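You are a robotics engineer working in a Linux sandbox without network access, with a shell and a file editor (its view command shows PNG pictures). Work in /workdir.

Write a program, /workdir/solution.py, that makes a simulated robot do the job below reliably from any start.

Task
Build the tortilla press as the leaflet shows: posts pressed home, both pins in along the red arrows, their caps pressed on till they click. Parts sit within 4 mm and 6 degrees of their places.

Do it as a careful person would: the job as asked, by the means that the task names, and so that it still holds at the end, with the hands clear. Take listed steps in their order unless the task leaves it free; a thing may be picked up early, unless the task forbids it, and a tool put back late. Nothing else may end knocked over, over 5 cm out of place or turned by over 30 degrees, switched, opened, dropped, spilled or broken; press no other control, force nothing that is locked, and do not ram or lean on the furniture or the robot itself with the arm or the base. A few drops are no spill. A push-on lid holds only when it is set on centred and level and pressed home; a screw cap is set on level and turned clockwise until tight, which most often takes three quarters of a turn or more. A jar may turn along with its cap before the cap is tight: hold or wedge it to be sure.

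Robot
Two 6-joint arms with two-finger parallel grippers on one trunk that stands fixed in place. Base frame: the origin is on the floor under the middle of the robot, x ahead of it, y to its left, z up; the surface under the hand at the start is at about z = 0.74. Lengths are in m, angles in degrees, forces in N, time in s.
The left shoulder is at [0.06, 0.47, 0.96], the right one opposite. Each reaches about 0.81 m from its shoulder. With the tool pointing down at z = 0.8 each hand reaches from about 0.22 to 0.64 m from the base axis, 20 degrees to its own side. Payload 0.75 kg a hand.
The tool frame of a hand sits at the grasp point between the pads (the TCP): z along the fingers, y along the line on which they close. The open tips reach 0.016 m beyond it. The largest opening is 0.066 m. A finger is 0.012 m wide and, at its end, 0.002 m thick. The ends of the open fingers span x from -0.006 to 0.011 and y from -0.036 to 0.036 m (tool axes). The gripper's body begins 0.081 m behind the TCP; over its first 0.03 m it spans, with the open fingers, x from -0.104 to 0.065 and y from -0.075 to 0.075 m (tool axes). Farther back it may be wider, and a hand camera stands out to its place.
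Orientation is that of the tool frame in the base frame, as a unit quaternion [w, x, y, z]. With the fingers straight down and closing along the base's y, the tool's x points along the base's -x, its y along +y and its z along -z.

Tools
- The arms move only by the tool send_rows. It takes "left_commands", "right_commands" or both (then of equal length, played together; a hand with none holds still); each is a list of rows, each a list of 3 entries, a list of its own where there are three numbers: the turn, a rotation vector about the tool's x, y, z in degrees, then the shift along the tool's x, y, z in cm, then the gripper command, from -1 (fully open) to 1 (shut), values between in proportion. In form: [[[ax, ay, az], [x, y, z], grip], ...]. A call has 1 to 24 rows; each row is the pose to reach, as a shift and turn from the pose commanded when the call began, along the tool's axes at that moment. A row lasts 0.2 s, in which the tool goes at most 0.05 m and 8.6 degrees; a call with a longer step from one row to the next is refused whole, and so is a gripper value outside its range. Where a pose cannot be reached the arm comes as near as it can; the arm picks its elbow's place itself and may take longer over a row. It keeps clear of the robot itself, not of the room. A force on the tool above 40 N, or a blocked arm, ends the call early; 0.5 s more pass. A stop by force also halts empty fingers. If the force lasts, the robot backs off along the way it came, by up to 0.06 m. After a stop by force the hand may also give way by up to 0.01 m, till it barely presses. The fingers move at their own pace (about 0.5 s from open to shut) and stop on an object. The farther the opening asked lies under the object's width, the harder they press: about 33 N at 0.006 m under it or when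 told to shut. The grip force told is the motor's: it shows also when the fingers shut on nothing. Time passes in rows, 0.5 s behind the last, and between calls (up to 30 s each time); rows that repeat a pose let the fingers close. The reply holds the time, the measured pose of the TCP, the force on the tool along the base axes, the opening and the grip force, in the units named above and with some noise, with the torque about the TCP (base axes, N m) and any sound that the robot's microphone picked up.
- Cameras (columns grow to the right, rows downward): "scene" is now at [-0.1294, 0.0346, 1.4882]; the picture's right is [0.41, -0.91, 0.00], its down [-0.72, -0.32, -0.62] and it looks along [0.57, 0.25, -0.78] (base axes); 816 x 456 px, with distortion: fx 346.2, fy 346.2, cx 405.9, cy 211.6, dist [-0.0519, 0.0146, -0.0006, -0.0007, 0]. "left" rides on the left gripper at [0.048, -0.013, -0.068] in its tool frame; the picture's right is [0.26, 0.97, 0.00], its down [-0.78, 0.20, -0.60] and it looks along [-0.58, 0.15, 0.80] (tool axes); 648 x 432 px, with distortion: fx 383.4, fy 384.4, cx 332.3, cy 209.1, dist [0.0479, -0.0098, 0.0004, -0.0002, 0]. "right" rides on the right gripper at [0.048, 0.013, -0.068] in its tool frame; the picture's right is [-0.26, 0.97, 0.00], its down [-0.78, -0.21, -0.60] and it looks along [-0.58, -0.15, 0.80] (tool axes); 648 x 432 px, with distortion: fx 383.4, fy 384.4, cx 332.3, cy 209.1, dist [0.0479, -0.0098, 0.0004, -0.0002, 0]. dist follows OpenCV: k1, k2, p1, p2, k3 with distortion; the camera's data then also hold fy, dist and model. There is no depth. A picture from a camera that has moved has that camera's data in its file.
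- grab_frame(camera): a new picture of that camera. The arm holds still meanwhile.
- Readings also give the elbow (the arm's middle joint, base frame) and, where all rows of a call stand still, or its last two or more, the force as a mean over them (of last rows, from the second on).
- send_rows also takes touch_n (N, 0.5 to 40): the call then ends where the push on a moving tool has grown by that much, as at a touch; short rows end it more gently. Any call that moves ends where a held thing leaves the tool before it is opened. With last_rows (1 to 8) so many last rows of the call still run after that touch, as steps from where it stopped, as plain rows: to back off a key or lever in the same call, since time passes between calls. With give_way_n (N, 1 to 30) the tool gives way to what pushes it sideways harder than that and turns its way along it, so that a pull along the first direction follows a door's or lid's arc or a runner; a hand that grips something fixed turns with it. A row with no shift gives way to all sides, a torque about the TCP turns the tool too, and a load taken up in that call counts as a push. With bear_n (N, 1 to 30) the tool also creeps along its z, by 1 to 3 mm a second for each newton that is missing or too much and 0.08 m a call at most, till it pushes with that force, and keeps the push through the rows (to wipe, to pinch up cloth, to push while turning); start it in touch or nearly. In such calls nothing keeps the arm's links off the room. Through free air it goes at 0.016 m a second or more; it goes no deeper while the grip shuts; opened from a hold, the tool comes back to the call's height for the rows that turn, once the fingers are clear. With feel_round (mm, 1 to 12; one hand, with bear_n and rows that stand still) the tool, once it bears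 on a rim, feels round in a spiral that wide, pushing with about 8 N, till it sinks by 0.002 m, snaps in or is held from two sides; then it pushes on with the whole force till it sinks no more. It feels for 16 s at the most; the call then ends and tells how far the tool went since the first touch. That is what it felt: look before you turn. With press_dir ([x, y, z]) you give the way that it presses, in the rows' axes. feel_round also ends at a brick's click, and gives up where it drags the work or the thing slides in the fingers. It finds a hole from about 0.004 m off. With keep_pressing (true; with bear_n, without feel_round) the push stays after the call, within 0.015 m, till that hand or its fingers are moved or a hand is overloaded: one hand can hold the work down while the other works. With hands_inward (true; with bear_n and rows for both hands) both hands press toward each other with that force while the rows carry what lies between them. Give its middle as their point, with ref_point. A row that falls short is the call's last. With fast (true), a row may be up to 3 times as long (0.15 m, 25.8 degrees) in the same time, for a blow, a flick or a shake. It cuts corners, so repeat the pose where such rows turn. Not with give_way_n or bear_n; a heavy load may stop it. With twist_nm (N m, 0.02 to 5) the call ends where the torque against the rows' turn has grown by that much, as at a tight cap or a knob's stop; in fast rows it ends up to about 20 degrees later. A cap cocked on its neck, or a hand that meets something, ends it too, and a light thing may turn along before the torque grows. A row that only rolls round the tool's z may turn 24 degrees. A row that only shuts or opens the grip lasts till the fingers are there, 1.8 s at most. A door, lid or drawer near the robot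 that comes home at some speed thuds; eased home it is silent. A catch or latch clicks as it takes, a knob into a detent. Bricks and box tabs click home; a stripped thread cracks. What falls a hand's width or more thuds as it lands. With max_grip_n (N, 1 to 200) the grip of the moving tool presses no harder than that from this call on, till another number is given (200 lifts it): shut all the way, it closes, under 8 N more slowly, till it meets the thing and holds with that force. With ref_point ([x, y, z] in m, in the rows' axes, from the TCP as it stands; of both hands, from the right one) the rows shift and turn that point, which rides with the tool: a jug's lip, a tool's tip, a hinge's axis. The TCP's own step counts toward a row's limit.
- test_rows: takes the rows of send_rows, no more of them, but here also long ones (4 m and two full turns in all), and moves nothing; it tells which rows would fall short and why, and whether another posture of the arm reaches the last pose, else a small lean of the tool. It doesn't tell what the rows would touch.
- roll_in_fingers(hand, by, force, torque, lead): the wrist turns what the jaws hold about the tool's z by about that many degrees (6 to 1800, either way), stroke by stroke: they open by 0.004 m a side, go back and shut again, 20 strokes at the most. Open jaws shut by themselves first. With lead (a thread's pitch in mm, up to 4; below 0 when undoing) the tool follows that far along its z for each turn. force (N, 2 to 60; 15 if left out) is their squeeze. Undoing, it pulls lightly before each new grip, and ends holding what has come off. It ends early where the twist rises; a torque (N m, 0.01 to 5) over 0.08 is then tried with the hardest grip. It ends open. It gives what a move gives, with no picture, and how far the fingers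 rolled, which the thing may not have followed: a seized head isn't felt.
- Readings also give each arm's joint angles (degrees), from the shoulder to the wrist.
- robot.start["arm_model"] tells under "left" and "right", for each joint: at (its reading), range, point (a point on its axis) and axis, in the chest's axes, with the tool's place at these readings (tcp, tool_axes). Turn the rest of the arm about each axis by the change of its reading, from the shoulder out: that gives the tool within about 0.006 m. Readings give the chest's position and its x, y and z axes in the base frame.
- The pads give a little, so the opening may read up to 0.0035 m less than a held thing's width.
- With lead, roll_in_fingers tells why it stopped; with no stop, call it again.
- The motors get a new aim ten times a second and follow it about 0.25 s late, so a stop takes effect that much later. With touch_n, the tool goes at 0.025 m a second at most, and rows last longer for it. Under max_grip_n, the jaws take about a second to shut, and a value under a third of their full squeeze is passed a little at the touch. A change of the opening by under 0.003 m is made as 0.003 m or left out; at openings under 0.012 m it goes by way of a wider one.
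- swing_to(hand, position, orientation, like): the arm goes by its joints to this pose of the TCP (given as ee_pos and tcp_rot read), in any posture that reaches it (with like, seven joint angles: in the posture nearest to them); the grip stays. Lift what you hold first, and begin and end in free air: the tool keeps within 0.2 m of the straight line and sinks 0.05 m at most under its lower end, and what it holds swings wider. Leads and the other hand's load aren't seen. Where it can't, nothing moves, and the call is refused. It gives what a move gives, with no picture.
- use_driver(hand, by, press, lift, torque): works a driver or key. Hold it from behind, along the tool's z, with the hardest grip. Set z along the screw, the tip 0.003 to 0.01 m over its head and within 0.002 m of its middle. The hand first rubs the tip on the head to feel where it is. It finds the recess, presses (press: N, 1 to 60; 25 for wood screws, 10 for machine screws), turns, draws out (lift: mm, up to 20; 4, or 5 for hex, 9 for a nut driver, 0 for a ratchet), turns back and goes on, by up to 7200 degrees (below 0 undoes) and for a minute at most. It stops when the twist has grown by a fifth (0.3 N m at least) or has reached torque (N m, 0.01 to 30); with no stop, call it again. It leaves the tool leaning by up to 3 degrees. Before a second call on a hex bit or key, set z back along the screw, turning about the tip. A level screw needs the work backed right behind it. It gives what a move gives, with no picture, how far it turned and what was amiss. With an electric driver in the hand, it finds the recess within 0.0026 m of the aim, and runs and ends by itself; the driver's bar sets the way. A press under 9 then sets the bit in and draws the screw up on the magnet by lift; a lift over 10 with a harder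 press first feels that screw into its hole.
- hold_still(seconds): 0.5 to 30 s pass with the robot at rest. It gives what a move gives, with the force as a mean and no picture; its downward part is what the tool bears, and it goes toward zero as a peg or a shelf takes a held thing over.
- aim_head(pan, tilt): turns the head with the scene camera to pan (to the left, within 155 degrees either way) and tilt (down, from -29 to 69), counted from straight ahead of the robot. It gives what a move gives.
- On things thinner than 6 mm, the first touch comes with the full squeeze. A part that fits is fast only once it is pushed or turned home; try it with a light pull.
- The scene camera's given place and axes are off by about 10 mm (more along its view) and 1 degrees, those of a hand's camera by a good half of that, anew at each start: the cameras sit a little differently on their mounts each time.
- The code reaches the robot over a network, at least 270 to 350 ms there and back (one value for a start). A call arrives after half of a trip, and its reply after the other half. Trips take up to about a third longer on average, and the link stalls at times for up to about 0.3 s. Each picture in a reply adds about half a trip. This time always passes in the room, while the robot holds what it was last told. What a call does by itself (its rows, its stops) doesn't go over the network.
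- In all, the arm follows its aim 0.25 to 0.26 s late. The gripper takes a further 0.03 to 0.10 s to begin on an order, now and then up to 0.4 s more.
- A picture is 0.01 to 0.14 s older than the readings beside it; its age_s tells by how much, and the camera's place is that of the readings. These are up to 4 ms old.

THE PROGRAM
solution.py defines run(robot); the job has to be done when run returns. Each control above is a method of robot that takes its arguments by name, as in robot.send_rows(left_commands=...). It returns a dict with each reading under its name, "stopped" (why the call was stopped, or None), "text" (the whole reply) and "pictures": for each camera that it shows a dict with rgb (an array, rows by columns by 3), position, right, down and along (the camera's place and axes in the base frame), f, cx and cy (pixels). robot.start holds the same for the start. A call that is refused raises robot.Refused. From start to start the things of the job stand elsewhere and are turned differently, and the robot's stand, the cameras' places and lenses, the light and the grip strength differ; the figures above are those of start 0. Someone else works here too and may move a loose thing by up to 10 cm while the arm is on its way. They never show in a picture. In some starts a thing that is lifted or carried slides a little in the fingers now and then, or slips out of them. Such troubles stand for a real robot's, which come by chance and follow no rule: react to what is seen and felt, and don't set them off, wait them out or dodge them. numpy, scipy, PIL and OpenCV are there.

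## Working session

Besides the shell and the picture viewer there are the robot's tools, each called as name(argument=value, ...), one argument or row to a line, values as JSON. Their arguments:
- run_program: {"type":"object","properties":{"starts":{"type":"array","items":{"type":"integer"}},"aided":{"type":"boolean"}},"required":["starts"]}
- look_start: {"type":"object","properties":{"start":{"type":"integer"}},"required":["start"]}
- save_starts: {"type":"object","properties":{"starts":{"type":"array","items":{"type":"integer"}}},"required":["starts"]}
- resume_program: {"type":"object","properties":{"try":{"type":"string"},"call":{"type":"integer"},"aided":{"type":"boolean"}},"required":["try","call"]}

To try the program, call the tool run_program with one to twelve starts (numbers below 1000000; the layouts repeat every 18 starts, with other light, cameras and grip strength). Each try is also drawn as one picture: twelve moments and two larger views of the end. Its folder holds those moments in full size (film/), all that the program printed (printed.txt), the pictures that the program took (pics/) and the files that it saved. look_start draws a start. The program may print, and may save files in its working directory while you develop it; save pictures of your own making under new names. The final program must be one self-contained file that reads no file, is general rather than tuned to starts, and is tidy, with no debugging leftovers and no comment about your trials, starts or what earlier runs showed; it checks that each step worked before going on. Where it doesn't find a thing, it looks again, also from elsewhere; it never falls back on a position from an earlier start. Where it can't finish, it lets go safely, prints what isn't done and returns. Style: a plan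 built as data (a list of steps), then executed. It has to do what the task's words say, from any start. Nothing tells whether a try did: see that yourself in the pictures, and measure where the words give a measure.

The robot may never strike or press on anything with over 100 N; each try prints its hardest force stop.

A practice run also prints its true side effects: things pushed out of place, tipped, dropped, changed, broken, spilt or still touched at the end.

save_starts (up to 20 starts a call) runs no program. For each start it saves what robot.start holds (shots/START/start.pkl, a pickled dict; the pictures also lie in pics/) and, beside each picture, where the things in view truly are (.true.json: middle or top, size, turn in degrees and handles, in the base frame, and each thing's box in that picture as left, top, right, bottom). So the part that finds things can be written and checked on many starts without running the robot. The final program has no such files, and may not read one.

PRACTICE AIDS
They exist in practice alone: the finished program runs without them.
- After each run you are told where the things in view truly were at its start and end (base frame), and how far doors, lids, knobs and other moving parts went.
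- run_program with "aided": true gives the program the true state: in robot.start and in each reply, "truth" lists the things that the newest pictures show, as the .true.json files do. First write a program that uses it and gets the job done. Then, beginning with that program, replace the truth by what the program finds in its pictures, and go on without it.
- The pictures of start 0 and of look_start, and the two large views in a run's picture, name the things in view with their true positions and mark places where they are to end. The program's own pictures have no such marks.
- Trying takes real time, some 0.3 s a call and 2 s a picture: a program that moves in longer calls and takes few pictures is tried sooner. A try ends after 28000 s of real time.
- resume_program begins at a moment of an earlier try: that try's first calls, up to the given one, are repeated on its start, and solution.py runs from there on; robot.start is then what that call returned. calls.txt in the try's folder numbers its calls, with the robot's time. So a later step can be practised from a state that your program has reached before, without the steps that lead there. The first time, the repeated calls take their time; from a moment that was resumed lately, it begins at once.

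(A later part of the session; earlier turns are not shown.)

```bash
cd /workdir && cat src/j_handle.py src/k_build.py
```

```text
from i_plan import *

# ---------------------------------------------------------------- handling parts

SET_DOWN_COST, PASS_COST = 3.0, 3.5
BASE_SPOT, BASE_LEEWAY = np.array([0.385, -0.005]), np.array([0.02, 0.03])
WALL_GRASPS = pinches((0, 0, DECK - 0.005), 'x', np.arange(160, 201, 10), 0.007, 0.033)


def nearer_side(point):
    return min(SIDES, key=lambda side: norm(point - shoulder(side)))


def dragged(T, grip, shifts, steps=6):
    """Poses of the base while a point on it is drawn by each of the shifts, and the rest trails along."""
    path = [np.tile(T, (len(shifts), 1, 1))]
    for _ in range(steps):
        point = move(path[-1], grip)
        spin = np.cross(point - path[-1][:, :3, 3], shifts / steps)[:, 2] / (grip[:2] @ grip[:2] + 0.0095)
        path.append(pose(None, point + shifts / steps) @ Rz(np.degrees(spin)) @ pose(None, -point) @ path[-1])


class Handler(Planner):
    """Picks parts up, sets them down, passes them from hand to hand and slides them on the table."""

    def confirm(self, side, name):
        """Makes sure with the hand's camera that a loose part is about where it is thought to be."""
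        world, before = self.world, self.world.at(name)
        picture = self.snap(side)
        seen = self.spot(picture, name)
        if world.parent[name] not in (None, 'rest'):
            return
        if seen is False or seen and KIT[name] not in ROUND_PARTS and picture.fits[name].share < 0.75:
            if not self.find(picture, name, True) and not seen:
                if name != 'base':
                    world.forget(name)
                raise Trouble(f'the {KIT[name]} is no longer there')
        distance, degrees = gap(before, world.at(name))
        if distance > 0.015 or degrees > 12:
            raise Trouble(f'the {KIT[name]} lies otherwise than expected')

    def close_on(self, side, name, grasp, posture):
        """Goes by way of a posture to a grasp on a thing and shuts the fingers on it."""
        world, G, width = self.world, grasp.poses[0], grasp.widths[0]
        self.set_grip(side, width + OPEN_BY)
        self.go(side, posture)
        self.confirm(side, name)
        self.line(side, world.at(name) @ G @ shift(z=-0.022))
        self.confirm(side, name)
        T = world.at(name) @ G
        self.line(side, T, 0.04, free=False)
        self.settle(side, T, PAD, within=0.0012, tries=2, free=False)
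        self.set_grip(side, 0)
        if abs(self.arms[side].opening - width + 0.001) > 0.003 + 0.003 * (name == 'base'):
            self.back_off(side, width + OPEN_BY)
            raise Trouble(f'the fingers did not close squarely on the {KIT[name]}')

    def hold(self, side, name, grasp):
        """From now on the part rides with the hand, squared up between the pads."""
        T, G, arm = self.world.at(name, side), grasp.poses[0], self.arms[side]
        point = move(T @ G, PAD)
        T = pose(None, point * (1, 0, 1)) @ aligned(T[:3, :3] @ G[:3, 1], Y) @ pose(None, -point) @ T
        self.world.put(name, T, in_fingers(T, 1.5, 2.5) + spread(0.3, 0.3), side, KIT[name])
        arm.width, arm.weight = arm.opening, WEIGHT.get(KIT[name], 0.0)

    def back_off(self, side, opening):
        self.set_grip(side, opening)
        self.line(side, self.world.at(side) @ shift(z=-0.03), 0.04, free=False)
        self.line(side, shift(z=0.02) @ self.world.at(side), free=False)

    def let_go(self, side, onto=None):
        """Opens the hand on what it holds and draws back."""
        world, arm, name = self.world, self.arms[side], self.world.held(side)
        self.relax(side)
        world.attach(name, onto)
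        world.loosen(name, level(world.at(name), 1, 0.7, 0.7, 0.7, world.shape(name).middle))
        arm.weight = 0.0
        self.back_off(side, arm.opening + LET_GO_BY)

    def pick(self, side, name, grasp, frame, posture):
        self.park(OTHER[side])
        self.world.reframe(name, inv(self.world.at(name)) @ frame)
        self.close_on(side, name, grasp, posture)
        self.hold(side, name, grasp)
        self.line(side, shift(z=0.045) @ self.world.at(side), free=False)
        self.look(side, name)

    def set_down(self, side, name, spot, posture):
        world = self.world
        self.park(OTHER[side])
        self.go(side, posture)
        self.look(side, name)
        T = spot @ inv(world.local[name])
        self.line(side, shift(z=0.006) @ T)
        self.line(side, shift(z=-0.001) @ T, 0.02, free=False, force=(self.arms[side].weight + 1.5) * Z)
        spot = pose(None, (world.at(name) - spot)[:3, 3] * (1, 1, 0)) @ spot
        self.let_go(side)
        world.put(name, spot, level(spot, 2, 3, 0.3, 0.3), None, KIT[name])
        self.confirm(side, name)

    def pass_over(self, giver, name, giver_posture, frame, grasp, posture):
        world, taker = self.world, OTHER[giver]
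        self.park(taker)
        self.go(giver, giver_posture)
        self.line(giver, tool_at(giver, giver_posture))
        self.look(giver, name)
        world.reframe(name, frame)
        self.close_on(taker, name, grasp, posture)
        self.hold(taker, name, grasp)
        self.arms[giver].weight = 0.0
        self.set_grip(giver, self.arms[giver].opening + LET_GO_BY)
        self.line(giver, world.at(giver) @ shift(z=-0.05), 0.04)
        self.look(taker, name)

    def transfers(self, name, starts, ends):
        """The cheapest way to change a grasp: cost, the hand and the grasp to begin with, and what to do once it is held."""
        kind, options = KIT[name], [(np.inf, None, None, None)]
        if kind != 'pin':
            cost, *how = self.by_table(name, starts, ends)
            if how:
                side, g, spot, posture = how
                options.append((cost + SET_DOWN_COST, side, g, lambda side=side: self.set_down(side, name, spot, posture)))
        for side, (held, costs) in starts.items():
            if kind != 'plate' and OTHER[side] in ends:
                cost, *way = self.by_air(name, side, held, costs, ends[OTHER[side]])
                if way:
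                    options.append((cost + PASS_COST, side, way[0], lambda side=side, way=way: self.pass_over(side, name, *way[1:])))
        return min(options, key=lambda option: option[0])

    def change_grasp(self, side, name, held, g, how):
        self.world.reframe(name, inv(held.poses[g] @ self.world.local[name]))
        how()

    def pick_for(self, names, ends):
        """Picks up one of the named parts, so that it gets most easily to one of the wanted grasps."""
        grasps = GRASPS[KIT[names[0]]]
        free = [side for side in SIDES if not self.world.held(side)]
        picks = {(name, side): self.picks(side, name, grasps) for name in names for side in free}
        options = [((choice.costs + ends[side]).min(), name, side, (choice.costs + ends[side]).argmin())
                   for (name, side), choice in picks.items() if side in ends]
        ease = {name: min(picks[name, side].costs.min() for side in free) for name in names}
        name = min(names, key=ease.get)
        if min(options, default=[np.inf])[0] > 5.5:
            if ease[name] > 4.5 and self.draw_in(name):
                return
            cost, side, g, _ = self.transfers(name, {side: (grasps, picks[name, side].costs) for side in free}, ends)
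            options.append((cost, name, side, g))
            options += [(picks[name, side].costs.min() + 30, name, side, picks[name, side].costs.argmin()) for side in free]
        cost, name, side, g = min(options, key=lambda option: option[0])
        if not np.isfinite(cost):
            raise Trouble(f'there is no way to pick up the {KIT[name]}')
        self.pick(side, name, grasps.only(g), picks[name, side].frames[g], picks[name, side].postures[g])

    def bring(self, names, place, sides):
        """Gets one of the named parts into one of the hands, held so that it can be set in its place."""
        world, grasps = self.world, GRASPS[place.kind]
        ends = {side: self.placings(side, names[0], grasps, place).costs for side in sides}
        if not any(np.isfinite(costs).any() for costs in ends.values()):
            raise Trouble(f'the place for the {place.kind} is out of reach')
        for rounds in range(9):
            name = next((name for name in names if world.parent[name] in SIDES), None)
            if not name:
                self.pick_for(names, ends)
                continue
            side, held = world.parent[name], self.holding(world.parent[name])
            choice = self.placings(side, name, held.only(0), place)
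            direct = choice.costs[0] if side in sides else np.inf
            if direct > 6 + rounds:
                starts = {side: (held, held.costs)}
                cost, _, g, how = self.transfers(name, starts, ends)
                if not np.isfinite(min(cost, direct)):
                    cost, _, g, how = self.transfers(name, starts, {s: 3 * self.rng.random(len(grasps.costs)) for s in SIDES})
                if cost < direct - rounds:
                    self.change_grasp(side, name, held, g, how)
                    continue
            if np.isfinite(direct):
                return side, name, choice.postures[0]
        raise Trouble(f'there is no way to get a good hold of the {place.kind}')

    def draw_in(self, name):
        """Slides a part that lies too far off or too close to others, with a fingertip on its top."""
        world, shape = self.world, self.world.shape(name)
        T, obstacles = world.at(name), self.around(name)
        top = np.r_[move(T, shape.middle)[:2], move(T, shape.points)[:, 2].max()]
        side = nearer_side(top)
        if world.held(side) or world.parent[name] is not None:
            return False
        outward = np.degrees(np.arctan2(*(top - shoulder(side))[1::-1]))
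        heading, length, azimuth, tilt, roll = grid(np.arange(0, 360, 30), [0.04, 0.07], outward + np.array([-20, 0, 20]),
                                                    [0, 20, 35, 48, 60], [0, 180])
        shifts = move(Rz(heading), X) * length[:, None]
        room = np.array([clearance([(pose(None, share * shifts) @ T, shape)], obstacles, False) for share in (0, 0.5, 1)])
        fine = (room[1:] > np.minimum(room[0] - 0.001, 0.006)).all(0) & self.on_table(top + shifts, 0.05)
        extra = 25 * np.clip(norm((top + shifts - shoulder(side))[:, :2], axis=1) - 0.5, 0, None) + 80 * np.clip(0.03 - room[2], 0, None)
        G = shift(z=0.005 * np.sin(np.radians(tilt))) @ Rz(azimuth) @ Ry(180 - tilt) @ Rz(roll) @ shift(-PAD[0], 0, -TIP)
        touch = pose(None, top - 0.004 * unit(shifts)) @ G
        stops = np.stack([shift(z=0.04) @ touch, touch, pose(None, shifts) @ touch])
        costs, postures = self.rate(side, stops, 0.0, obstacles, np.where(fine, extra, np.inf))
        i = costs.argmin()
        if not np.isfinite(costs[i]):
            return False
        self.park(OTHER[side])
        self.set_grip(side, 0.03)
        self.go(side, postures[i])
        self.confirm(side, name)
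        self.set_grip(side, 0)
        touch = pose(None, move(world.at(name), shape.middle) - move(T, shape.middle)) @ touch[i]
        self.line(side, shift(z=0.005) @ touch)
        self.settle(side, shift(z=0.005) @ touch, within=0.0015, tries=2)
        self.line(side, touch, free=False, force=8 * Z)
        self.line(side, pose(None, shifts[i]) @ touch, 0.04, free=False, force=8 * Z - 4 * unit(shifts[i]))
        self.line(side, shift(z=0.05) @ world.at(side), free=False)
        self.set_grip(side, WIDEST)
        T = pose(None, 0.8 * shifts[i]) @ world.at(name)
        world.put(name, T, level(T, 12, 10, 0.3, 0.3, shape.middle), None, KIT[name])
        picture = self.snap(side)
        if not (self.spot(picture, name) and picture.fits[name].share > 0.75 or self.find(picture, name, True)):
            self.take_stock()
        return True

    # -- bringing the base to where both hands reach all round it

    def base_cost(self, T):
        spot = np.array([max(BASE_SPOT[0], self.table[0, 0] + 0.118), BASE_SPOT[1]])
        return np.sum(((T[..., :2, 3] - spot) / BASE_LEEWAY) ** 2, -1) + (T[..., 0, 0] / 0.18) ** 2

    def base_grips(self):
        """Ways to hold the base: by the wall between two empty sockets, or by a post that stands in it."""
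        world, grips = self.world, []
        for y in (-SOCKET_Y, SOCKET_Y):
            posts = [name for name in world.riders('base') if 'post' in name and world.local[name][1, 3] * y > 0]
            grips += [(name, world.local[name], GRASPS[KIT[name]]) for name in posts] or [('base', shift(y=y), WALL_GRASPS)]
        return [(name, T[:3, 3], grasps._replace(poses=T @ grasps.poses)) for name, T, grasps in grips]

    def best_slide(self, ignore=()):
        """The slide that does the base most good: its cost, its path, the hand, the grasp and the first posture."""
        world, shape = self.world, SHAPES['base']
        T, obstacles = world.at('base'), self.bodies(['base', *world.riders('base'), *ignore, *SIDES])
        shifts = np.c_[tuple(grid(np.arange(-0.18, 0.1, 0.015), np.arange(-0.12, 0.121, 0.015), [0]))]
        options, now = [], self.base_cost(T)
        for name, point, grasps in self.base_grips():
            paths = dragged(T, point, shifts)
            costs = self.base_cost(paths[-1]) + 10 * norm(shifts, axis=1)
            some = np.flatnonzero((costs < now - 1.5) & (paths[-1, :, 0, 3] > min(T[0, 3], self.table[0, 0] + 0.11)))
            if len(some):
                room = np.array([clearance([(path[some], shape)], obstacles, False) for path in paths])
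                some = some[(room[1:] > np.minimum(room[0] - 0.001, 0.012)).all(0)]
                options += [(costs[i], paths[:, i], name, grasps) for i in some[np.argsort(costs[some])][:40:4]]
        for cost, path, name, grasps in sorted(options, key=lambda option: option[0]):
            def stops(at):
                end = path[-1] @ inv(T) @ at
                return np.concatenate([pick_stops(at)[:3], [end, end @ shift(z=-0.03)]])

            around = self.bodies([name, *ignore, *SIDES])
            choices = {side: self.choose(side, T[None], grasps, stops, [OPEN_BY] * 5, around) for side in SIDES if not world.held(side)}
            side = min(choices, key=lambda side: choices[side].costs.min())
            g = choices[side].costs.argmin()
            if choices[side].costs[g] < 6:
                return cost, path, side, grasps.only(g), choices[side].postures[g]
        return (now,)

    def set_aside(self, name, keep_off):
        grasps = GRASPS[KIT[name]]
        anyhow = {side: grasps.costs for side in SIDES}
        if self.world.parent[name] not in SIDES:
            self.pick_for([name], anyhow)
        side = self.world.parent[name]
        if side in SIDES:
            held = self.holding(side)
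            _, *how = self.by_table(name, {side: (held, held.costs)}, anyhow, keep_off)
            if not how:
                raise Trouble(f'there is no room to set the {KIT[name]} aside')
            self.change_grasp(side, name, held, how[1], lambda: self.set_down(side, name, *how[2:]))

    def centre_base(self, bearable=2.5):
        world = self.world
        for _ in range(6):
            if self.base_cost(world.at('base')) < bearable:
                return
            cost, *slide = self.best_slide()
            loose = [name for name in world.kind if 'post' in name and world.parent[name] is None]
            free_cost, *free_slide = self.best_slide(loose)
            if free_cost < cost - 3:
                swept = [(T, SHAPES['base']) for T in free_slide[0]]
                self.set_aside(min(loose, key=lambda name: clearance([(world.at(name)[None], world.shape(name))], swept, False)), swept)
                continue
            if not slide:
                return
            path, side, grasp, posture = slide
            self.park(OTHER[side])
            self.close_on(side, 'base', grasp, posture)
            G = world.at(side, 'base')
            drag = -7 * unit((path[-1] @ G - path[0] @ G)[:3, 3])
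            self.line(side, path[-1] @ G, 0.04, free=False, force=drag, via=path[1:-1] @ G)
            self.relax(side)
            T = world.at(side) @ inv(G)
            T = shift(T[0, 3], T[1, 3], TABLE) @ Rz(np.degrees(np.arctan2(T[1, 0], T[0, 0])))
            world.put('base', T, level(T, 3, 3, 0.3, 0.1, G[:3, 3]), None, 'base')
            self.back_off(side, grasp.widths[0] + LET_GO_BY)
            self.look(side, 'base')
            self.take_stock()
from j_handle import *

# ---------------------------------------------------------------- building the press

FORCES = (8, 14, 20, 26, 32)


class Builder(Handler):
    """Sets the parts in their places and checks each."""

    def __init__(self, robot):
        super().__init__(robot)
        self.fitted = {}

    def standing(self, name, place):
        """How far a part is short of its place along the way in, how far aside, and by how many degrees it is turned."""
        T = self.world.at(name, 'base')
        goal = nearest_goal(place, T)
        miss = move(goal, place.lead) - move(T, place.lead)
        return miss @ place.way, norm(miss - (miss @ place.way) * place.way), gap(T, goal)[1]

    def started(self, name, place):
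        out, aside, degrees = self.standing(name, place)
        return -0.006 < out < place.stroke - 0.003 and aside < (0.012 if place.kind in ('plate', 'lever') else 0.005) and degrees < 10

    def tool_for(self, name, place, out):
        """The tool's pose with the part that it holds in line with its place, that far short of it."""
        world = self.world
        return world.at('base') @ pose(None, -out * place.way) @ nearest_goal(place, world.at(name, 'base')) @ inv(world.local[name])

    def way(self, place):
        return self.world.at('base')[:3, :3] @ place.way

    def neighbours(self, name, place):
        """The base and the parts on it that stand near a place."""
        world, point = self.world, move(place.goal, place.lead)
        return ['base'] + [other for other in world.riders('base') if other != name and
                           outside(move(inv(world.local[other]), point), world.shape(other).solids) < 0.07]

    def inspect(self, cameras, name, place):
        """Looks at a part and at where it belongs."""
        world, pictures = self.world, [self.snap(camera) for camera in cameras]
        seen = {}
        for other in self.neighbours(name, place) + [name]:
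            seen[other] = [self.spot(picture, other) for picture in pictures]
        if False in seen['base'] and True not in seen['base']:
            raise Trouble('the base is not where it was')
        if False in seen[name] and True not in seen[name]:
            raise Trouble(f'the {place.kind} is not where it should be')

    def jostled(self, name):
        """After a touch, the base may have shifted and the part slid in the fingers."""
        world = self.world
        world.loosen('base', level(world.at('base'), 0.4, 0.2))
        world.loosen(name, in_fingers(world.local[name], 0.7, 1.5))

    def watch(self, side, name, place):
        """Brings the free hand's camera to where it sees the part go in. Gives the cameras to look with."""
        world, other = self.world, OTHER[side]
        home = self.tool_for(name, place, 0)
        stops = np.array([self.tool_for(name, place, place.stroke / 2), home, home @ shift(z=-0.03), shift(z=0.02) @ home @ shift(z=-0.03)])
        keep_off = [body for q in joints_near(side, stops, world.joints(side)) if np.isfinite(q).all() for body in arm_bodies(side, q, 0.05)]
        mouth = move(world.at('base') @ place.goal, place.lead) - place.stroke * self.way(place)
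        if world.held(other):
            return [side]
        self.set_grip(other, WIDEST)
        groups = [[name], [n for n in self.neighbours(name, place) if n == 'base' or n in self.fast()]]
        return [other, side] if self.take_view(other, mouth, groups, keep_off=keep_off) else [side]

    def line_up(self, side, name, place, out, cameras, aside=0.0):
        world = self.world
        for _ in range(3):
            self.inspect(cameras, name, place)
            T = pose(None, aside * world.at('base')[:3, 0]) @ self.tool_for(name, place, out)
            distance, degrees = gap(world.at(side), T)
            far = distance > 0.004 or degrees > 2
            if far:
                self.line(side, T, 0.04)
            self.settle(side, T, move(world.local[name], place.lead), self.way(place))
            if not far:
                return

    def offer(self, names, place, sides):
        """Fetches a part and holds it just short of its place."""
        side, name, posture = self.bring(names, place, sides)
        self.park(OTHER[side])
        self.go(side, posture)
        self.inspect([side], name, place)
        self.line(side, self.tool_for(name, place, place.stroke + 0.007))
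        return side, name, self.watch(side, name, place)

    def advance(self, side, name, place, out, force=1.0, speed=0.025):
        self.line(side, self.tool_for(name, place, out), speed, free=False, force=-force * self.way(place))
        self.jostled(name)

    def enter(self, side, name, place, cameras):
        """Gets the leading end of the part into its opening."""
        for aside in (0, 0, 0.0008, -0.0008, 0.0016, -0.0016):
            self.line_up(side, name, place, place.stroke + 0.003, cameras, aside * (place.kind not in ROUND_PARTS))
            self.advance(side, name, place, place.stroke - 0.008)
            self.inspect(cameras, name, place)
            if self.standing(name, place)[0] < place.stroke - 0.004:
                return
            self.line(side, pose(None, -0.005 * self.way(place)) @ self.world.at(side), free=False)
            self.jostled(name)
        raise Trouble(f'the {place.kind} does not go in')

    def regrip(self, name, place, sides):
        """Takes hold of a part that is already at its place. Gives the hand."""
        world, grasps, T = self.world, GRASPS[place.kind], self.world.at(name)
        frames = T @ SAME[place.kind] if place.kind in ROUND_PARTS else T[None]
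        to_home = pose(None, max(self.standing(name, place)[0] - 0.002, 0) * self.way(place))

        def stops(at):
            return np.concatenate([pick_stops(at)[:3], [to_home @ at]])

        choices = {side: self.choose(side, frames, grasps, stops, [OPEN_BY] * 3 + [LET_GO_BY], self.bodies([name, side] + [
            other for other in SIDES if not world.held(other)]), slant(grasps, place)) for side in sides if not world.held(side)}
        side = min(choices, key=lambda side: choices[side].costs.min(), default=None)
        if not side or not np.isfinite(choices[side].costs.min()):
            raise Trouble(f'there is no way to take hold of the {place.kind} again')
        g = choices[side].costs.argmin()
        self.park(OTHER[side])
        world.reframe(name, inv(T) @ frames[choices[side].frames[g]])
        self.close_on(side, name, grasps.only(g), choices[side].postures[g])
        self.hold(side, name, grasps.only(g))
        return side

    def begin(self, place, sides=tuple(SIDES)):
        """Gets a part into the hand at its place, newly offered or taken hold of again: hand, part and cameras."""
        world = self.world
        names = [name for name, kind in KIT.items() if kind == place.kind and name not in self.fitted.values()]
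        for name in names:
            if name in world.kind and self.started(name, place):
                side = world.parent[name] if world.parent[name] in SIDES else self.regrip(name, place, sides)
                return side, name, self.watch(side, name, place)
        self.take_stock()
        self.centre_base(9)
        if not set(names) & set(world.kind):
            self.seek(names[0])
        return self.offer([name for name in names if name in world.kind], place, sides)

    def finish(self, label, side, name, place, cameras, short, aside):
        """Lets go and checks that the part sits in its place."""
        self.let_go(side, 'base')
        self.inspect(cameras, name, place)
        out, off, degrees = self.standing(name, place)
        if out > short or off > aside or degrees > 4:
            raise Trouble(f'the {place.kind} is {1000 * out:.1f} mm short of its place and {1000 * off:.1f} mm aside')
        self.fitted[label] = name

    def fit_post(self, label, places):
        """Presses a post into whichever of two sockets is empty and harder to get at."""
        world = self.world
        empty = [place for place in places if not any(self.started(name, place) for name in self.fitted.values() if KIT[name] == place.kind)]
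        loose = [world.at(name)[:3, 3] for name in world.kind if KIT[name] == places[0].kind and world.parent[name] is None]
        begun = [place for place in empty for name in world.kind if KIT[name] == place.kind and self.started(name, place)]
        source = shoulder(nearer_side(np.mean(loose or [-Y], 0)))
        place = max(begun or empty, key=lambda place: abs((world.at('base') @ place.goal)[1, 3] - source[1]))
        side, name, cameras = self.begin(place)
        if not self.started(name, place):
            self.enter(side, name, place, cameras)
        self.heard = ''
        self.advance(side, name, place, 0)
        for force in FORCES:
            snapped = 'snap' in self.heard
            self.push({side: (self.tool_for(name, place, self.standing(name, place)[0]), force * Z)})
            if snapped:
                break
        self.jostled(name)
        self.finish(label, side, name, place, cameras, 0.002 if 'snap' in self.heard else 0.0008, 0.002)
        world.put(name, nearest_goal(place, world.local[name]), spread(0.3, 0.4), 'base', place.kind)

    def lay(self, label, place):
        """Lays the plate or the lever down with its end between two posts."""
        side, name, cameras = self.begin(place)
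        if not self.started(name, place):
            self.enter(side, name, place, cameras)
        self.advance(side, name, place, 0.004, 0)
        self.inspect(cameras, name, place)
        self.settle(side, self.tool_for(name, place, 0.004), move(self.world.local[name], place.lead), Z, tries=3, free=False)
        self.advance(side, name, place, -0.001, self.arms[side].weight + 1.5)
        self.finish(label, side, name, place, cameras, 0.0018, 0.002)

    def fit_pin(self, label, place):
        side, name, cameras = self.begin(place)
        if not self.started(name, place):
            self.enter(side, name, place, cameras)
        for out in (0.068, 0.048, 0.030, 0.004):
            for attempt in range(5):
                if self.standing(name, place)[0] < out + 0.004:
                    break
                if attempt:
                    self.advance(side, name, place, self.standing(name, place)[0] + 0.003, 0)
                    self.inspect(cameras, name, place)
                self.advance(side, name, place, out, 1.5 + attempt)
        self.finish(label, side, name, place, cameras, 0.01, 0.004)

    def fit_cap(self, label, place, pin_label, pin_place):
        """Presses a cap on with one hand while the other backs the pin's head."""
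        world, pin = self.world, self.fitted[pin_label]
        side, name, cameras = self.begin(place, [nearer_side(move(world.at('base'), X))])
        if not self.started(name, place):
            self.line_up(side, name, place, place.stroke + 0.005, cameras)
        backer = self.regrip(pin, pin_place, [OTHER[side]])
        self.arms[backer].weight, way = 0.0, self.way(place)
        self.advance(backer, pin, pin_place, 0, 2)
        if not self.started(name, place):
            self.enter(side, name, place, [side, backer])
        self.heard = ''
        self.advance(side, name, place, 0.002)
        for force in FORCES:
            clicked = bool(self.heard)
            self.push({side: (self.tool_for(name, place, self.standing(name, place)[0]), -force * way),
                       backer: (self.tool_for(pin, pin_place, self.standing(pin, pin_place)[0]), force * way)})
            if clicked:
                break
        self.relax(side, backer)
        self.jostled(name)
        world.loosen('base', level(world.at('base'), 2, 1))
        self.let_go(backer, 'base')
        self.finish(label, side, name, place, [side, backer], 0.004, 0.003)
        if not self.heard:
            del self.fitted[label]
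            raise Trouble('the cap did not click')

    def recover(self):
        """After a mishap: empty hands open and draw back, and what is held is kept or, if it is in its place, let go."""
        world = self.world
        for side in SIDES:
            name = world.held(side)
            if name in self.fitted.values():
                self.let_go(side, 'base')
            elif not name and clearance(self.moving(side, world.joints(side)[None]), self.bodies([side]))[0] < 0.012:
                self.back_off(side, min(self.arms[side].opening + LET_GO_BY, WIDEST))
```

```bash
cd /workdir && cat dev/devrt.py dev/fake.py dev/off.py dev/tfind.py dev/x2.py; ls runs runs/007_start18 shots/0
```

```text
# development runtime: logging, overlays, truth
import pickle, sys, traceback, time as _time
np.set_printoptions(suppress=True, linewidth=200, precision=4)
LOG = open('log.txt', 'w')
def say(*a):
    print(*a, file=LOG); LOG.flush()
class Rec:
    def __init__(s, robot):
        s.r = robot; s.log = []; s.start = robot.start; s.Refused = robot.Refused; s.last = robot.start; s.tag = None; s.n = 0; s.truth = robot.start.get('truth')
        s.log.append(('start', {}, s.strip(robot.start), None))
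    def strip(s, r):
        d = {k: v for k, v in r.items() if k != 'pictures'}
        d['pictures'] = {c: {k: v for k, v in p.items() if k != 'rgb'} for c, p in r.get('pictures', {}).items()}
        return d
    def __getattr__(s, n):
        def f(**k):
            s.n += 1
            try: r = getattr(s.r, n)(**k)
            except s.Refused as e:
                s.log.append((n, k, str(e), s.tag)); say(f'#{s.n} REFUSED', n, e); raise
            s.log.append((n, k, s.strip(r), s.tag))
            if 'left_ee_pos' in r: s.last = r
            if r.get('truth'): s.truth = r['truth']
            if r.get('stopped'): say(f'#{s.n} STOPPED', r['stopped'])
            for l in r.get('text', '').split('\n'):
                if l and not l.startswith(('time', 'left_', 'right_', 'chest', 'head pan', 'left joints', 'right joints', 'stopped')) and n != 'grab_frame': say(f'#{s.n} TEXT', l[:300])
            return r
        return f
    def save(s): pickle.dump(s.log, open('log.pkl', 'wb'))
def overlay(p, n):
    im = cv2.convertScaleAbs(p.rgb[:, :, ::-1], alpha=1.3)
    for f in p.fits.values():
        if not hasattr(f, 'edges'): continue
        for uv, g in zip(f.edges.uv, f.good):
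            x, y = np.rint(uv).astype(int)
            if 0 <= x < im.shape[1] and 0 <= y < im.shape[0]: im[y:y + 2, x:x + 2] = (0, 255, 0) if g > .4 else (255, 0, 255)
    if p.size[0] < 700: im = cv2.rotate(im, cv2.ROTATE_180)
    cv2.imwrite(f'v{n:04d}.jpg', im, [cv2.IMWRITE_JPEG_QUALITY, 88])
_spot = Rig.spot
def spot(self, picture, name):
    before = self.world.at(name, picture.camera)
    r = _spot(self, picture, name); f = picture.fits[name]
    if r is not None:
        say(f'#{self.robot.n} {picture.camera[:5]} {name}: {r} seen {f.seen:.0f} share {f.share:.2f} surp {getattr(f, "surprise", 0):.1f} moved', (twist_of(inv(before) @ f.T) * [1e3, 1e3, 1e3, 57.3, 57.3, 57.3]).round(1))
        overlay(picture, self.robot.n)
    else: say(f'#{self.robot.n} {picture.camera[:5]} {name}: unseen')
    return r
Rig.spot = spot
def tpose(x):
    n = x['name']; c = np.array(x['centre']); y = x['yaw']
    if 'base' in n or 'rest' in n: return pose(None, [c[0], c[1], .74]) @ Rz(y)
    if 'plate' in n: return pose(None, [c[0], c[1], .74]) @ Rz(y) @ shift(y=-.021)
    if 'lever' in n: return pose(None, [c[0], c[1], .74]) @ Rz(y) @ shift(y=-.1275)
    if 'post' in n: return pose(None, c) @ Rz(y) @ Ry(-90) @ shift(z=-(x['size'][2] / 2 - .02))
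    if 'pin' in n: return pose(None, c) @ Rz(y - 90) @ shift(x=-.042)
    if 'cap' in n: return pose(None, c) @ Rz(y - 90) @ shift(x=-.01)
def kind_of(n):
    return next((k for k in ('base', 'plate', 'lever', 'rest', 'short post', 'tall post', 'pin', 'cap') if k in n), None)
def from_truth(world, truth):
    count = {}; seen = set()
    for x in truth:
        k = kind_of(x['name'])
        if k and tuple(x['centre']) not in seen:
            seen.add(tuple(x['centre'])); count[k] = count.get(k, 0) + 1; T = tpose(x)
            world.put(k + (f' {count[k]}' if k in ('short post', 'tall post', 'pin', 'cap') else ''), T, level(T, 3, 1.5, .5, .2), None, k)
def mm(T): return (twist_of(T) * [1e3, 1e3, 1e3, 57.3, 57.3, 57.3]).round(1)
# a kinematic stand-in for the robot: no pictures of its own
import pickle,json,numpy as np,sys,os
class Refused(Exception): pass
class Fake:
    Refused=Refused
    def __init__(s,S,n):
        s.S=S;s.start=pickle.load(open(f'/workdir/shots/{n}/start.pkl','rb'));t={}
        for c in ('scene','left','right'):
            for x in json.load(open(f'/workdir/shots/{n}/pics/000_{c}.true.json'))['things']: t[(x['name'],tuple(x['centre']))]=x
        s.start['truth']=list(t.values());s.q={h:np.delete(s.start[h+'_joint angles'],2) for h in S.SIDES};s.cmd=dict(s.q);s.op={h:.066 for h in S.SIDES};s.t=0
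        s.mount={h:S.inv(S.tool_at(h,s.q[h]))@S.Picture(s.start['pictures'][h]).told for h in S.SIDES}
    def reply(s):
        S=s.S;r=dict(stopped=None,text='',time=round(s.t,1),pictures={})
        for h in S.SIDES:
            T=S.tool_at(h,s.q[h]);r.update({h+'_ee_pos':T[:3,3],h+'_tcp_rot':np.roll(S.Rotation.from_matrix(T[:3,:3]).as_quat(),1),h+'_joint angles':np.insert(s.q[h],2,0),h+'_opening':s.op[h],h+'_finger_force':0,h+'_ft_force':[0,0,0],h+'_ft_torque':[0,0,0]})
        return r
    def to(s,h,c):
        S=s.S;s.cmd[h]=c;hi=c+S.lag(h,c,-np.ones(6));lo=c+S.lag(h,c,np.ones(6));s.q[h]=np.clip(s.q[h],lo,hi)
    def send_rows(s,**k):
        S=s.S
        for h in S.SIDES:
            T=S.tool_at(h,s.cmd[h]);rows=k.get(h+'_commands',[]);assert len(rows)<=24;L=T
            for a,p,g in rows:
                P=T@S.twist(np.r_[np.array(p)/100,np.radians(a)]);d,e=S.gap(L,P);L=P;assert d<=.05 and e<=8.6
                c=S.joints_near(h,P,s.cmd[h]);assert np.isfinite(c).all();s.to(h,c);s.op[h]=max((1-g)/2*.066,0.0);s.t+=.2
        s.t+=.85;return s.reply()
    def swing_to(s,hand,position,orientation,like): s.to(hand,np.delete(like,2));s.t+=2;return s.reply()
    def hold_still(s,seconds): s.t+=seconds;return s.reply()
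    def aim_head(s,pan,tilt): s.t+=1;return s.reply()
    def grab_frame(s,camera):
        d=dict(s.start['pictures'][camera]);s.t+=.6
        if camera!='scene':
            T=s.S.tool_at(camera,s.q[camera])@s.mount[camera];d.update(position=T[:3,3],right=T[:3,0],down=T[:3,1],along=T[:3,2])
        return dict(pictures={camera:d},text='')
if __name__=='__main__':
    os.makedirs('/tmp/fk',exist_ok=True);os.chdir('/tmp/fk');sys.path.insert(0,'/workdir');import solution as S
    S.Rig.spot=lambda self,p,n:True
    for n in sys.argv[1:]: S.run(Fake(S,int(n)))
# offline helpers
import sys,json,glob,pickle,os,time
sys.path.insert(0,'/workdir/src');sys.path.insert(0,'/workdir/dev')
from g_rig import *
from mont import mont
np.set_printoptions(suppress=True,linewidth=200,precision=4)
_s=open('/workdir/dev/devrt.py').read()
exec(_s[_s.index('def tpose'):])
def data(f):
    d=json.load(open(f[:-4]+'.json'));d['rgb']=cv2.imread(f)[:,:,::-1].copy();return d
def wire(im,p,shape,T,col=(0,255,0),s=1):
    for c in shape.corners:
        for uv in p.project(move(T,c)): cv2.circle(im,tuple(np.rint((uv+.5)*s-.5).astype(int)),1,col,-1)
    e=Edges(p,shape,T)
    for uv in e.uv: 
        x,y=np.rint((uv+.5)*s-.5).astype(int)
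        if 0<=x<im.shape[1] and 0<=y<im.shape[0]: im[y,x]=col
def scenes():
    for d in sorted(glob.glob('/workdir/runs/00[78]_start*'),key=lambda d:int(d.split('start')[-1])):
        yield int(d.split('start')[-1]),d,Picture(data(d+'/pics/005_scene.png')),pickle.load(open(d+'/truth.pkl','rb'))
import sys;sys.path.insert(0,'/workdir/dev');sys.path.insert(0,'/workdir/src')
from off import *
from h_look import *
ims=[]
for n,d,p,tr in scenes():
    if len(sys.argv)>1 and str(n) not in sys.argv: continue
    L=Looker.__new__(Looker);w=L.world=World();L.rng=np.random.default_rng(0);L.arms={s:Arm() for s in SIDES};w.q={s:PARKED for s in SIDES};w.head=p.told;p.camera='scene camera'
    w.put('scene camera',np.eye(4),spread(np.array([7,7,12]),.8),'head');t0=time.time()
    L.map_room(p);L.find_kit(p);t=World();from_truth(t,tr);out=[]
    for k in KIT:
        if k not in w.kind: out.append(k+' MISSING');continue
        e=[(gap(w.at(k,'base')@S,t.at(o,'base'))) for o in t.kind if t.kind[o]==KIT[k] for S in [np.eye(4)]]
        e=min(e or [(0,0)])
        if e[0]>.008 or e[1]>6: out.append(f'{k} {e[0]*1e3:.0f}mm {e[1]:.0f}deg')
    print(n,round(time.time()-t0,1),L.table.ravel().round(2),mm(L.fixtures[1][0])[[0,1,5]],mm(inv(t.at('base'))@w.at('base')),out,'min share',round(min(f.share for f in p.fits.values()),2),flush=True)
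    im=cv2.resize(p.rgb[:,:,::-1].astype(np.uint8),None,fx=2,fy=2)
    for k in w.kind: wire(im,p,w.shape(k),w.at(k,'scene camera'),s=2)
    wire(im,p,LEAFLET,inv(w.at('scene camera'))@L.fixtures[1][0],(0,0,255),2)
    ims.append(im[150:700,350:1250])
mont(ims[:6],'/tmp/m1.png',2)
DOWN = Ry(180)
def best(rig, side, T, ignore=(), margin=0.003):
    q, i = rig.postures(side, T)
    c = clearance(rig.moving(side, q), rig.obstacles(side, ignore))
    cost = norm((q - rig.world.joints(side)) * SWEEP, axis=1) + 10 * (c < margin) + 0.05 * np.maximum(0, 25 - abs(q[:, 4])) + 0.02 * np.maximum(0, 45 - q[:, 2])
    k = cost.argmin(); say('best', side, len(q), q[k].round(), c[k].round(3), cost[k].round(2)); return q[k], T[i[k]], i[k]
def state(rig, side, tag=''):
    r = rig.robot.last; a = rig.arms[side]; q = rig.world.q[side]; J = jacobian(side, q); R = tool_at(side, q)[:3, :3]
    tau = J.T @ np.r_[R.T @ r[side + '_ft_force'], R.T @ r[side + '_ft_torque']]
    say(f'#{rig.robot.n} t={r["time"]} {tag} p', rig.world.at(side)[:3, 3].round(4), 'q-aim', (q - a.aim).round(2), 'F', r[side + '_ft_force'], 'tau', tau.round(2), 'op', a.opening, r[side + '_finger_force'])
def fingerfit(rig, obs, side):
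    p = rig.snap(obs); w = rig.world; cam = obs + ' camera'
    rig.spot(p, 'base'); T = w.at(side, cam)
    f = locate(p, finger_shape(max(rig.arms[side].opening, 0)), T, spread(2, 1.5), (), rig.rng); p.fits['f'] = f; overlay(p, rig.robot.n)
    say('  fingers', round(f.share, 2), mm(inv(T) @ f.T), 'world', (f.T[:3, 3] - T[:3, 3]) @ w.at(cam)[:3, :3].T * 1e3)

def calibrate(rig):
    w = rig.world
    for side in SIDES:
        B = w.at('base')
        for k in range(3):
            p = B[:3, 3] + [(-.13, 0, .03), (.1, 0, .03), (-.08, -SIDES[side] * .2, 0)][k]
            rig.go(side, rig.vantage(side, p, ['base'], (.25, .3))); rig.look(side, *w.kind)
        rig.go(side, PARKED)
def exp_drag(rig):
    w = rig.world; side = 'right'
    name = max([n for n in w.kind if 'post' in n], key=lambda n: norm(w.at(n)[:3, 3] - shoulder(side)))
    rig.set_grip(side, 0)
    for rep in range(2):
        P = move(w.at(name), w.shape(name).middle) + .01 * Z; d = unit((P - shoulder(side)) * (1, 1, 0)); az = np.degrees(np.arctan2(d[1], d[0]))
        G = Rz(az) @ Ry(-48 if rep == 0 else -25) @ DOWN @ shift(-.0047, 0, -.016)
        q, T, _ = best(rig, side, (pose(None, P + .04 * Z) @ G)[None]); rig.go(side, q); rig.look(side, name)
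        P = move(w.at(name), w.shape(name).middle) + .01 * Z; T = pose(None, P) @ G
        rig.line(side, shift(z=.008) @ T); rig.settle(side, shift(z=.004) @ T, tries=2); rig.line(side, shift(z=-.001) @ T, free=False, force=3 * Z); state(rig, side, 'touch')
        rig.line(side, pose(None, -.06 * d) @ T, speed=.04, free=False, force=4 * Z + 2 * d); state(rig, side, 'dragged')
        rig.line(side, shift(z=.05) @ w.at(side), free=False); old = w.at(name)
        w.put(name, pose(None, -.05 * d) @ old, level(old, 20, 15)); rig.look(side, name); say('post moved', mm(inv(old) @ w.at(name)))
def exp_near(rig):
    w = rig.world
    rig.set_grip('right', .03); rig.set_grip('left', .03)
    Tr = shift(.38, 0, .95) @ Rx(60) @ Rz(np.array([90, -90])) @ DOWN; Tl = shift(.38, 0, .95) @ Rx(-60) @ Rz(np.array([90, -90])) @ DOWN
    q, Tr, _ = best(rig, 'right', Tr @ shift(z=-.02)); rig.go('right', q); rig.line('right', Tr)
    q, Tl, _ = best(rig, 'left', Tl @ shift(z=-.08)); rig.go('left', q); rig.snap('left'); rig.snap('right'); rig.snap('scene')
    for d in (.03, .02, .01):
        Tl = Tl @ shift(z=d); r = rig.line('left', Tl, free=False); say('near', mm(inv(Tl) @ w.at('left')), w.at('left', 'right')[:3, 3], clearance(rig.moving('left', w.joints('left')[None]), rig.obstacles('left')))
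    rig.snap('left'); rig.snap('right')
    rig.line('left', Tl @ shift(z=-.06)); Tl = pose(None, move(Tr, [.005, 0, .01])) @ Rx(-80) @ Rz(np.array([0, 180])) @ DOWN @ shift(-.005)
    q, Tl, _ = best(rig, 'left', Tl @ shift(z=-.08)); rig.go('left', q)
    for d in (.04, .02, .01, .005):
        Tl = Tl @ shift(z=d); r = rig.line('left', Tl, free=False); say('cross', mm(inv(Tl) @ w.at('left')), w.at('left', 'right')[:3, 3], clearance(rig.moving('left', w.joints('left')[None]), rig.obstacles('left')))
    rig.snap('left'); rig.snap('right'); rig.line('left', Tl @ shift(z=-.08))
def exp_settle(rig):
    w = rig.world; rng = rig.rng; B = w.at('base'); side = 'right'
    for k in range(10):
        T = pose(None, move(B, [rng.uniform(-.03, .08), rng.uniform(-.11, .11), .13])) @ Rx(rng.uniform(0, 45)) @ Rz(rng.choice([90, -90])) @ DOWN
        try: q, T, _ = best(rig, side, T[None])
        except ValueError: continue
        rig.go(side, q); T = shift(z=-.04) @ T; rig.line(side, T); n = rig.robot.n
        e0 = (w.at(side) - T)[:3, 3] * 1e3; m = rig.settle(side, T, np.array([0, 0, .03]), Z, tries=8); e1 = (w.at(side) - T)[:3, 3] * 1e3; n = rig.robot.n - n
        T = shift(z=-.008) @ T; rig.line(side, T, speed=.02); say('line', e0.round(1), 'settle', n, round(m * 1e3, 2), e1.round(1), '8mm', ((w.at(side) - T)[:3, 3] * 1e3).round(1))
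    say(rig.arms[side].drift)
def exp_rest(rig):
    w = rig.world; side = 'right'
    for az, el, d in ((0, 170, .2), (0, 125, .18), (90, 125, .18), (-60, 120, .16)):
        T = pose(None, w.at('rest')[:3, 3]) @ Rz(az) @ Ry(el) @ Rz(np.array([90, -90])) @ shift(z=-d) @ inv(w.local['right camera'])
        try: rig.go(side, best(rig, side, T, margin=.01)[0])
        except (ValueError, Trouble): continue
        rig.look(side, 'rest', 'pin 1', 'pin 2', 'cap 1', 'cap 2')
def run(robot):
    robot = Rec(robot)
    try:
        rig = Rig(robot); w = rig.world; from_truth(w, robot.start['truth'])
        for side in SIDES: rig.go(side, PARKED)
        robot.aim_head(pan=0, tilt=53); rig.snap('scene'); from_truth(w, robot.truth); pickle.dump(robot.truth, open('truth.pkl', 'wb'))
        rig.look('scene', *w.kind)
        calibrate(rig)
        x = w.at('base')[0, 3]; far = max(norm(w.at(n)[:2, 3] - shoulder('right')[:2]) for n in w.kind if 'post' in n)
        say('base', x, far)
        if far > .67: exp_drag(rig)
        elif x < .37: exp_settle(rig)
        elif x < .425: exp_near(rig)
        elif x > .52: exp_rest(rig)
    except Exception: say(traceback.format_exc()); print(traceback.format_exc()[-300:])
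    finally: robot.save()
runs:
002_start3
003_start2
004_start2
005_start13
005_start4
005_start5
006_start11
006_start2
006_start4
006_start8
007_start18
007_start19
007_start20
007_start21
007_start22
007_start23
007_start24
007_start25
007_start26
008_start27
008_start28
008_start29
008_start30
008_start31
008_start32
008_start33
008_start34
008_start35

runs/007_start18:
calls.txt
film
film.png
log.pkl
log.txt
pics
printed.txt
solution.py
truth.pkl
v0005.jpg
v0007.jpg
v0009.jpg
v0011.jpg
v0014.jpg
v0016.jpg
v0018.jpg
v0022.jpg
v0029.jpg

shots/0:
pics
start.pkl
```

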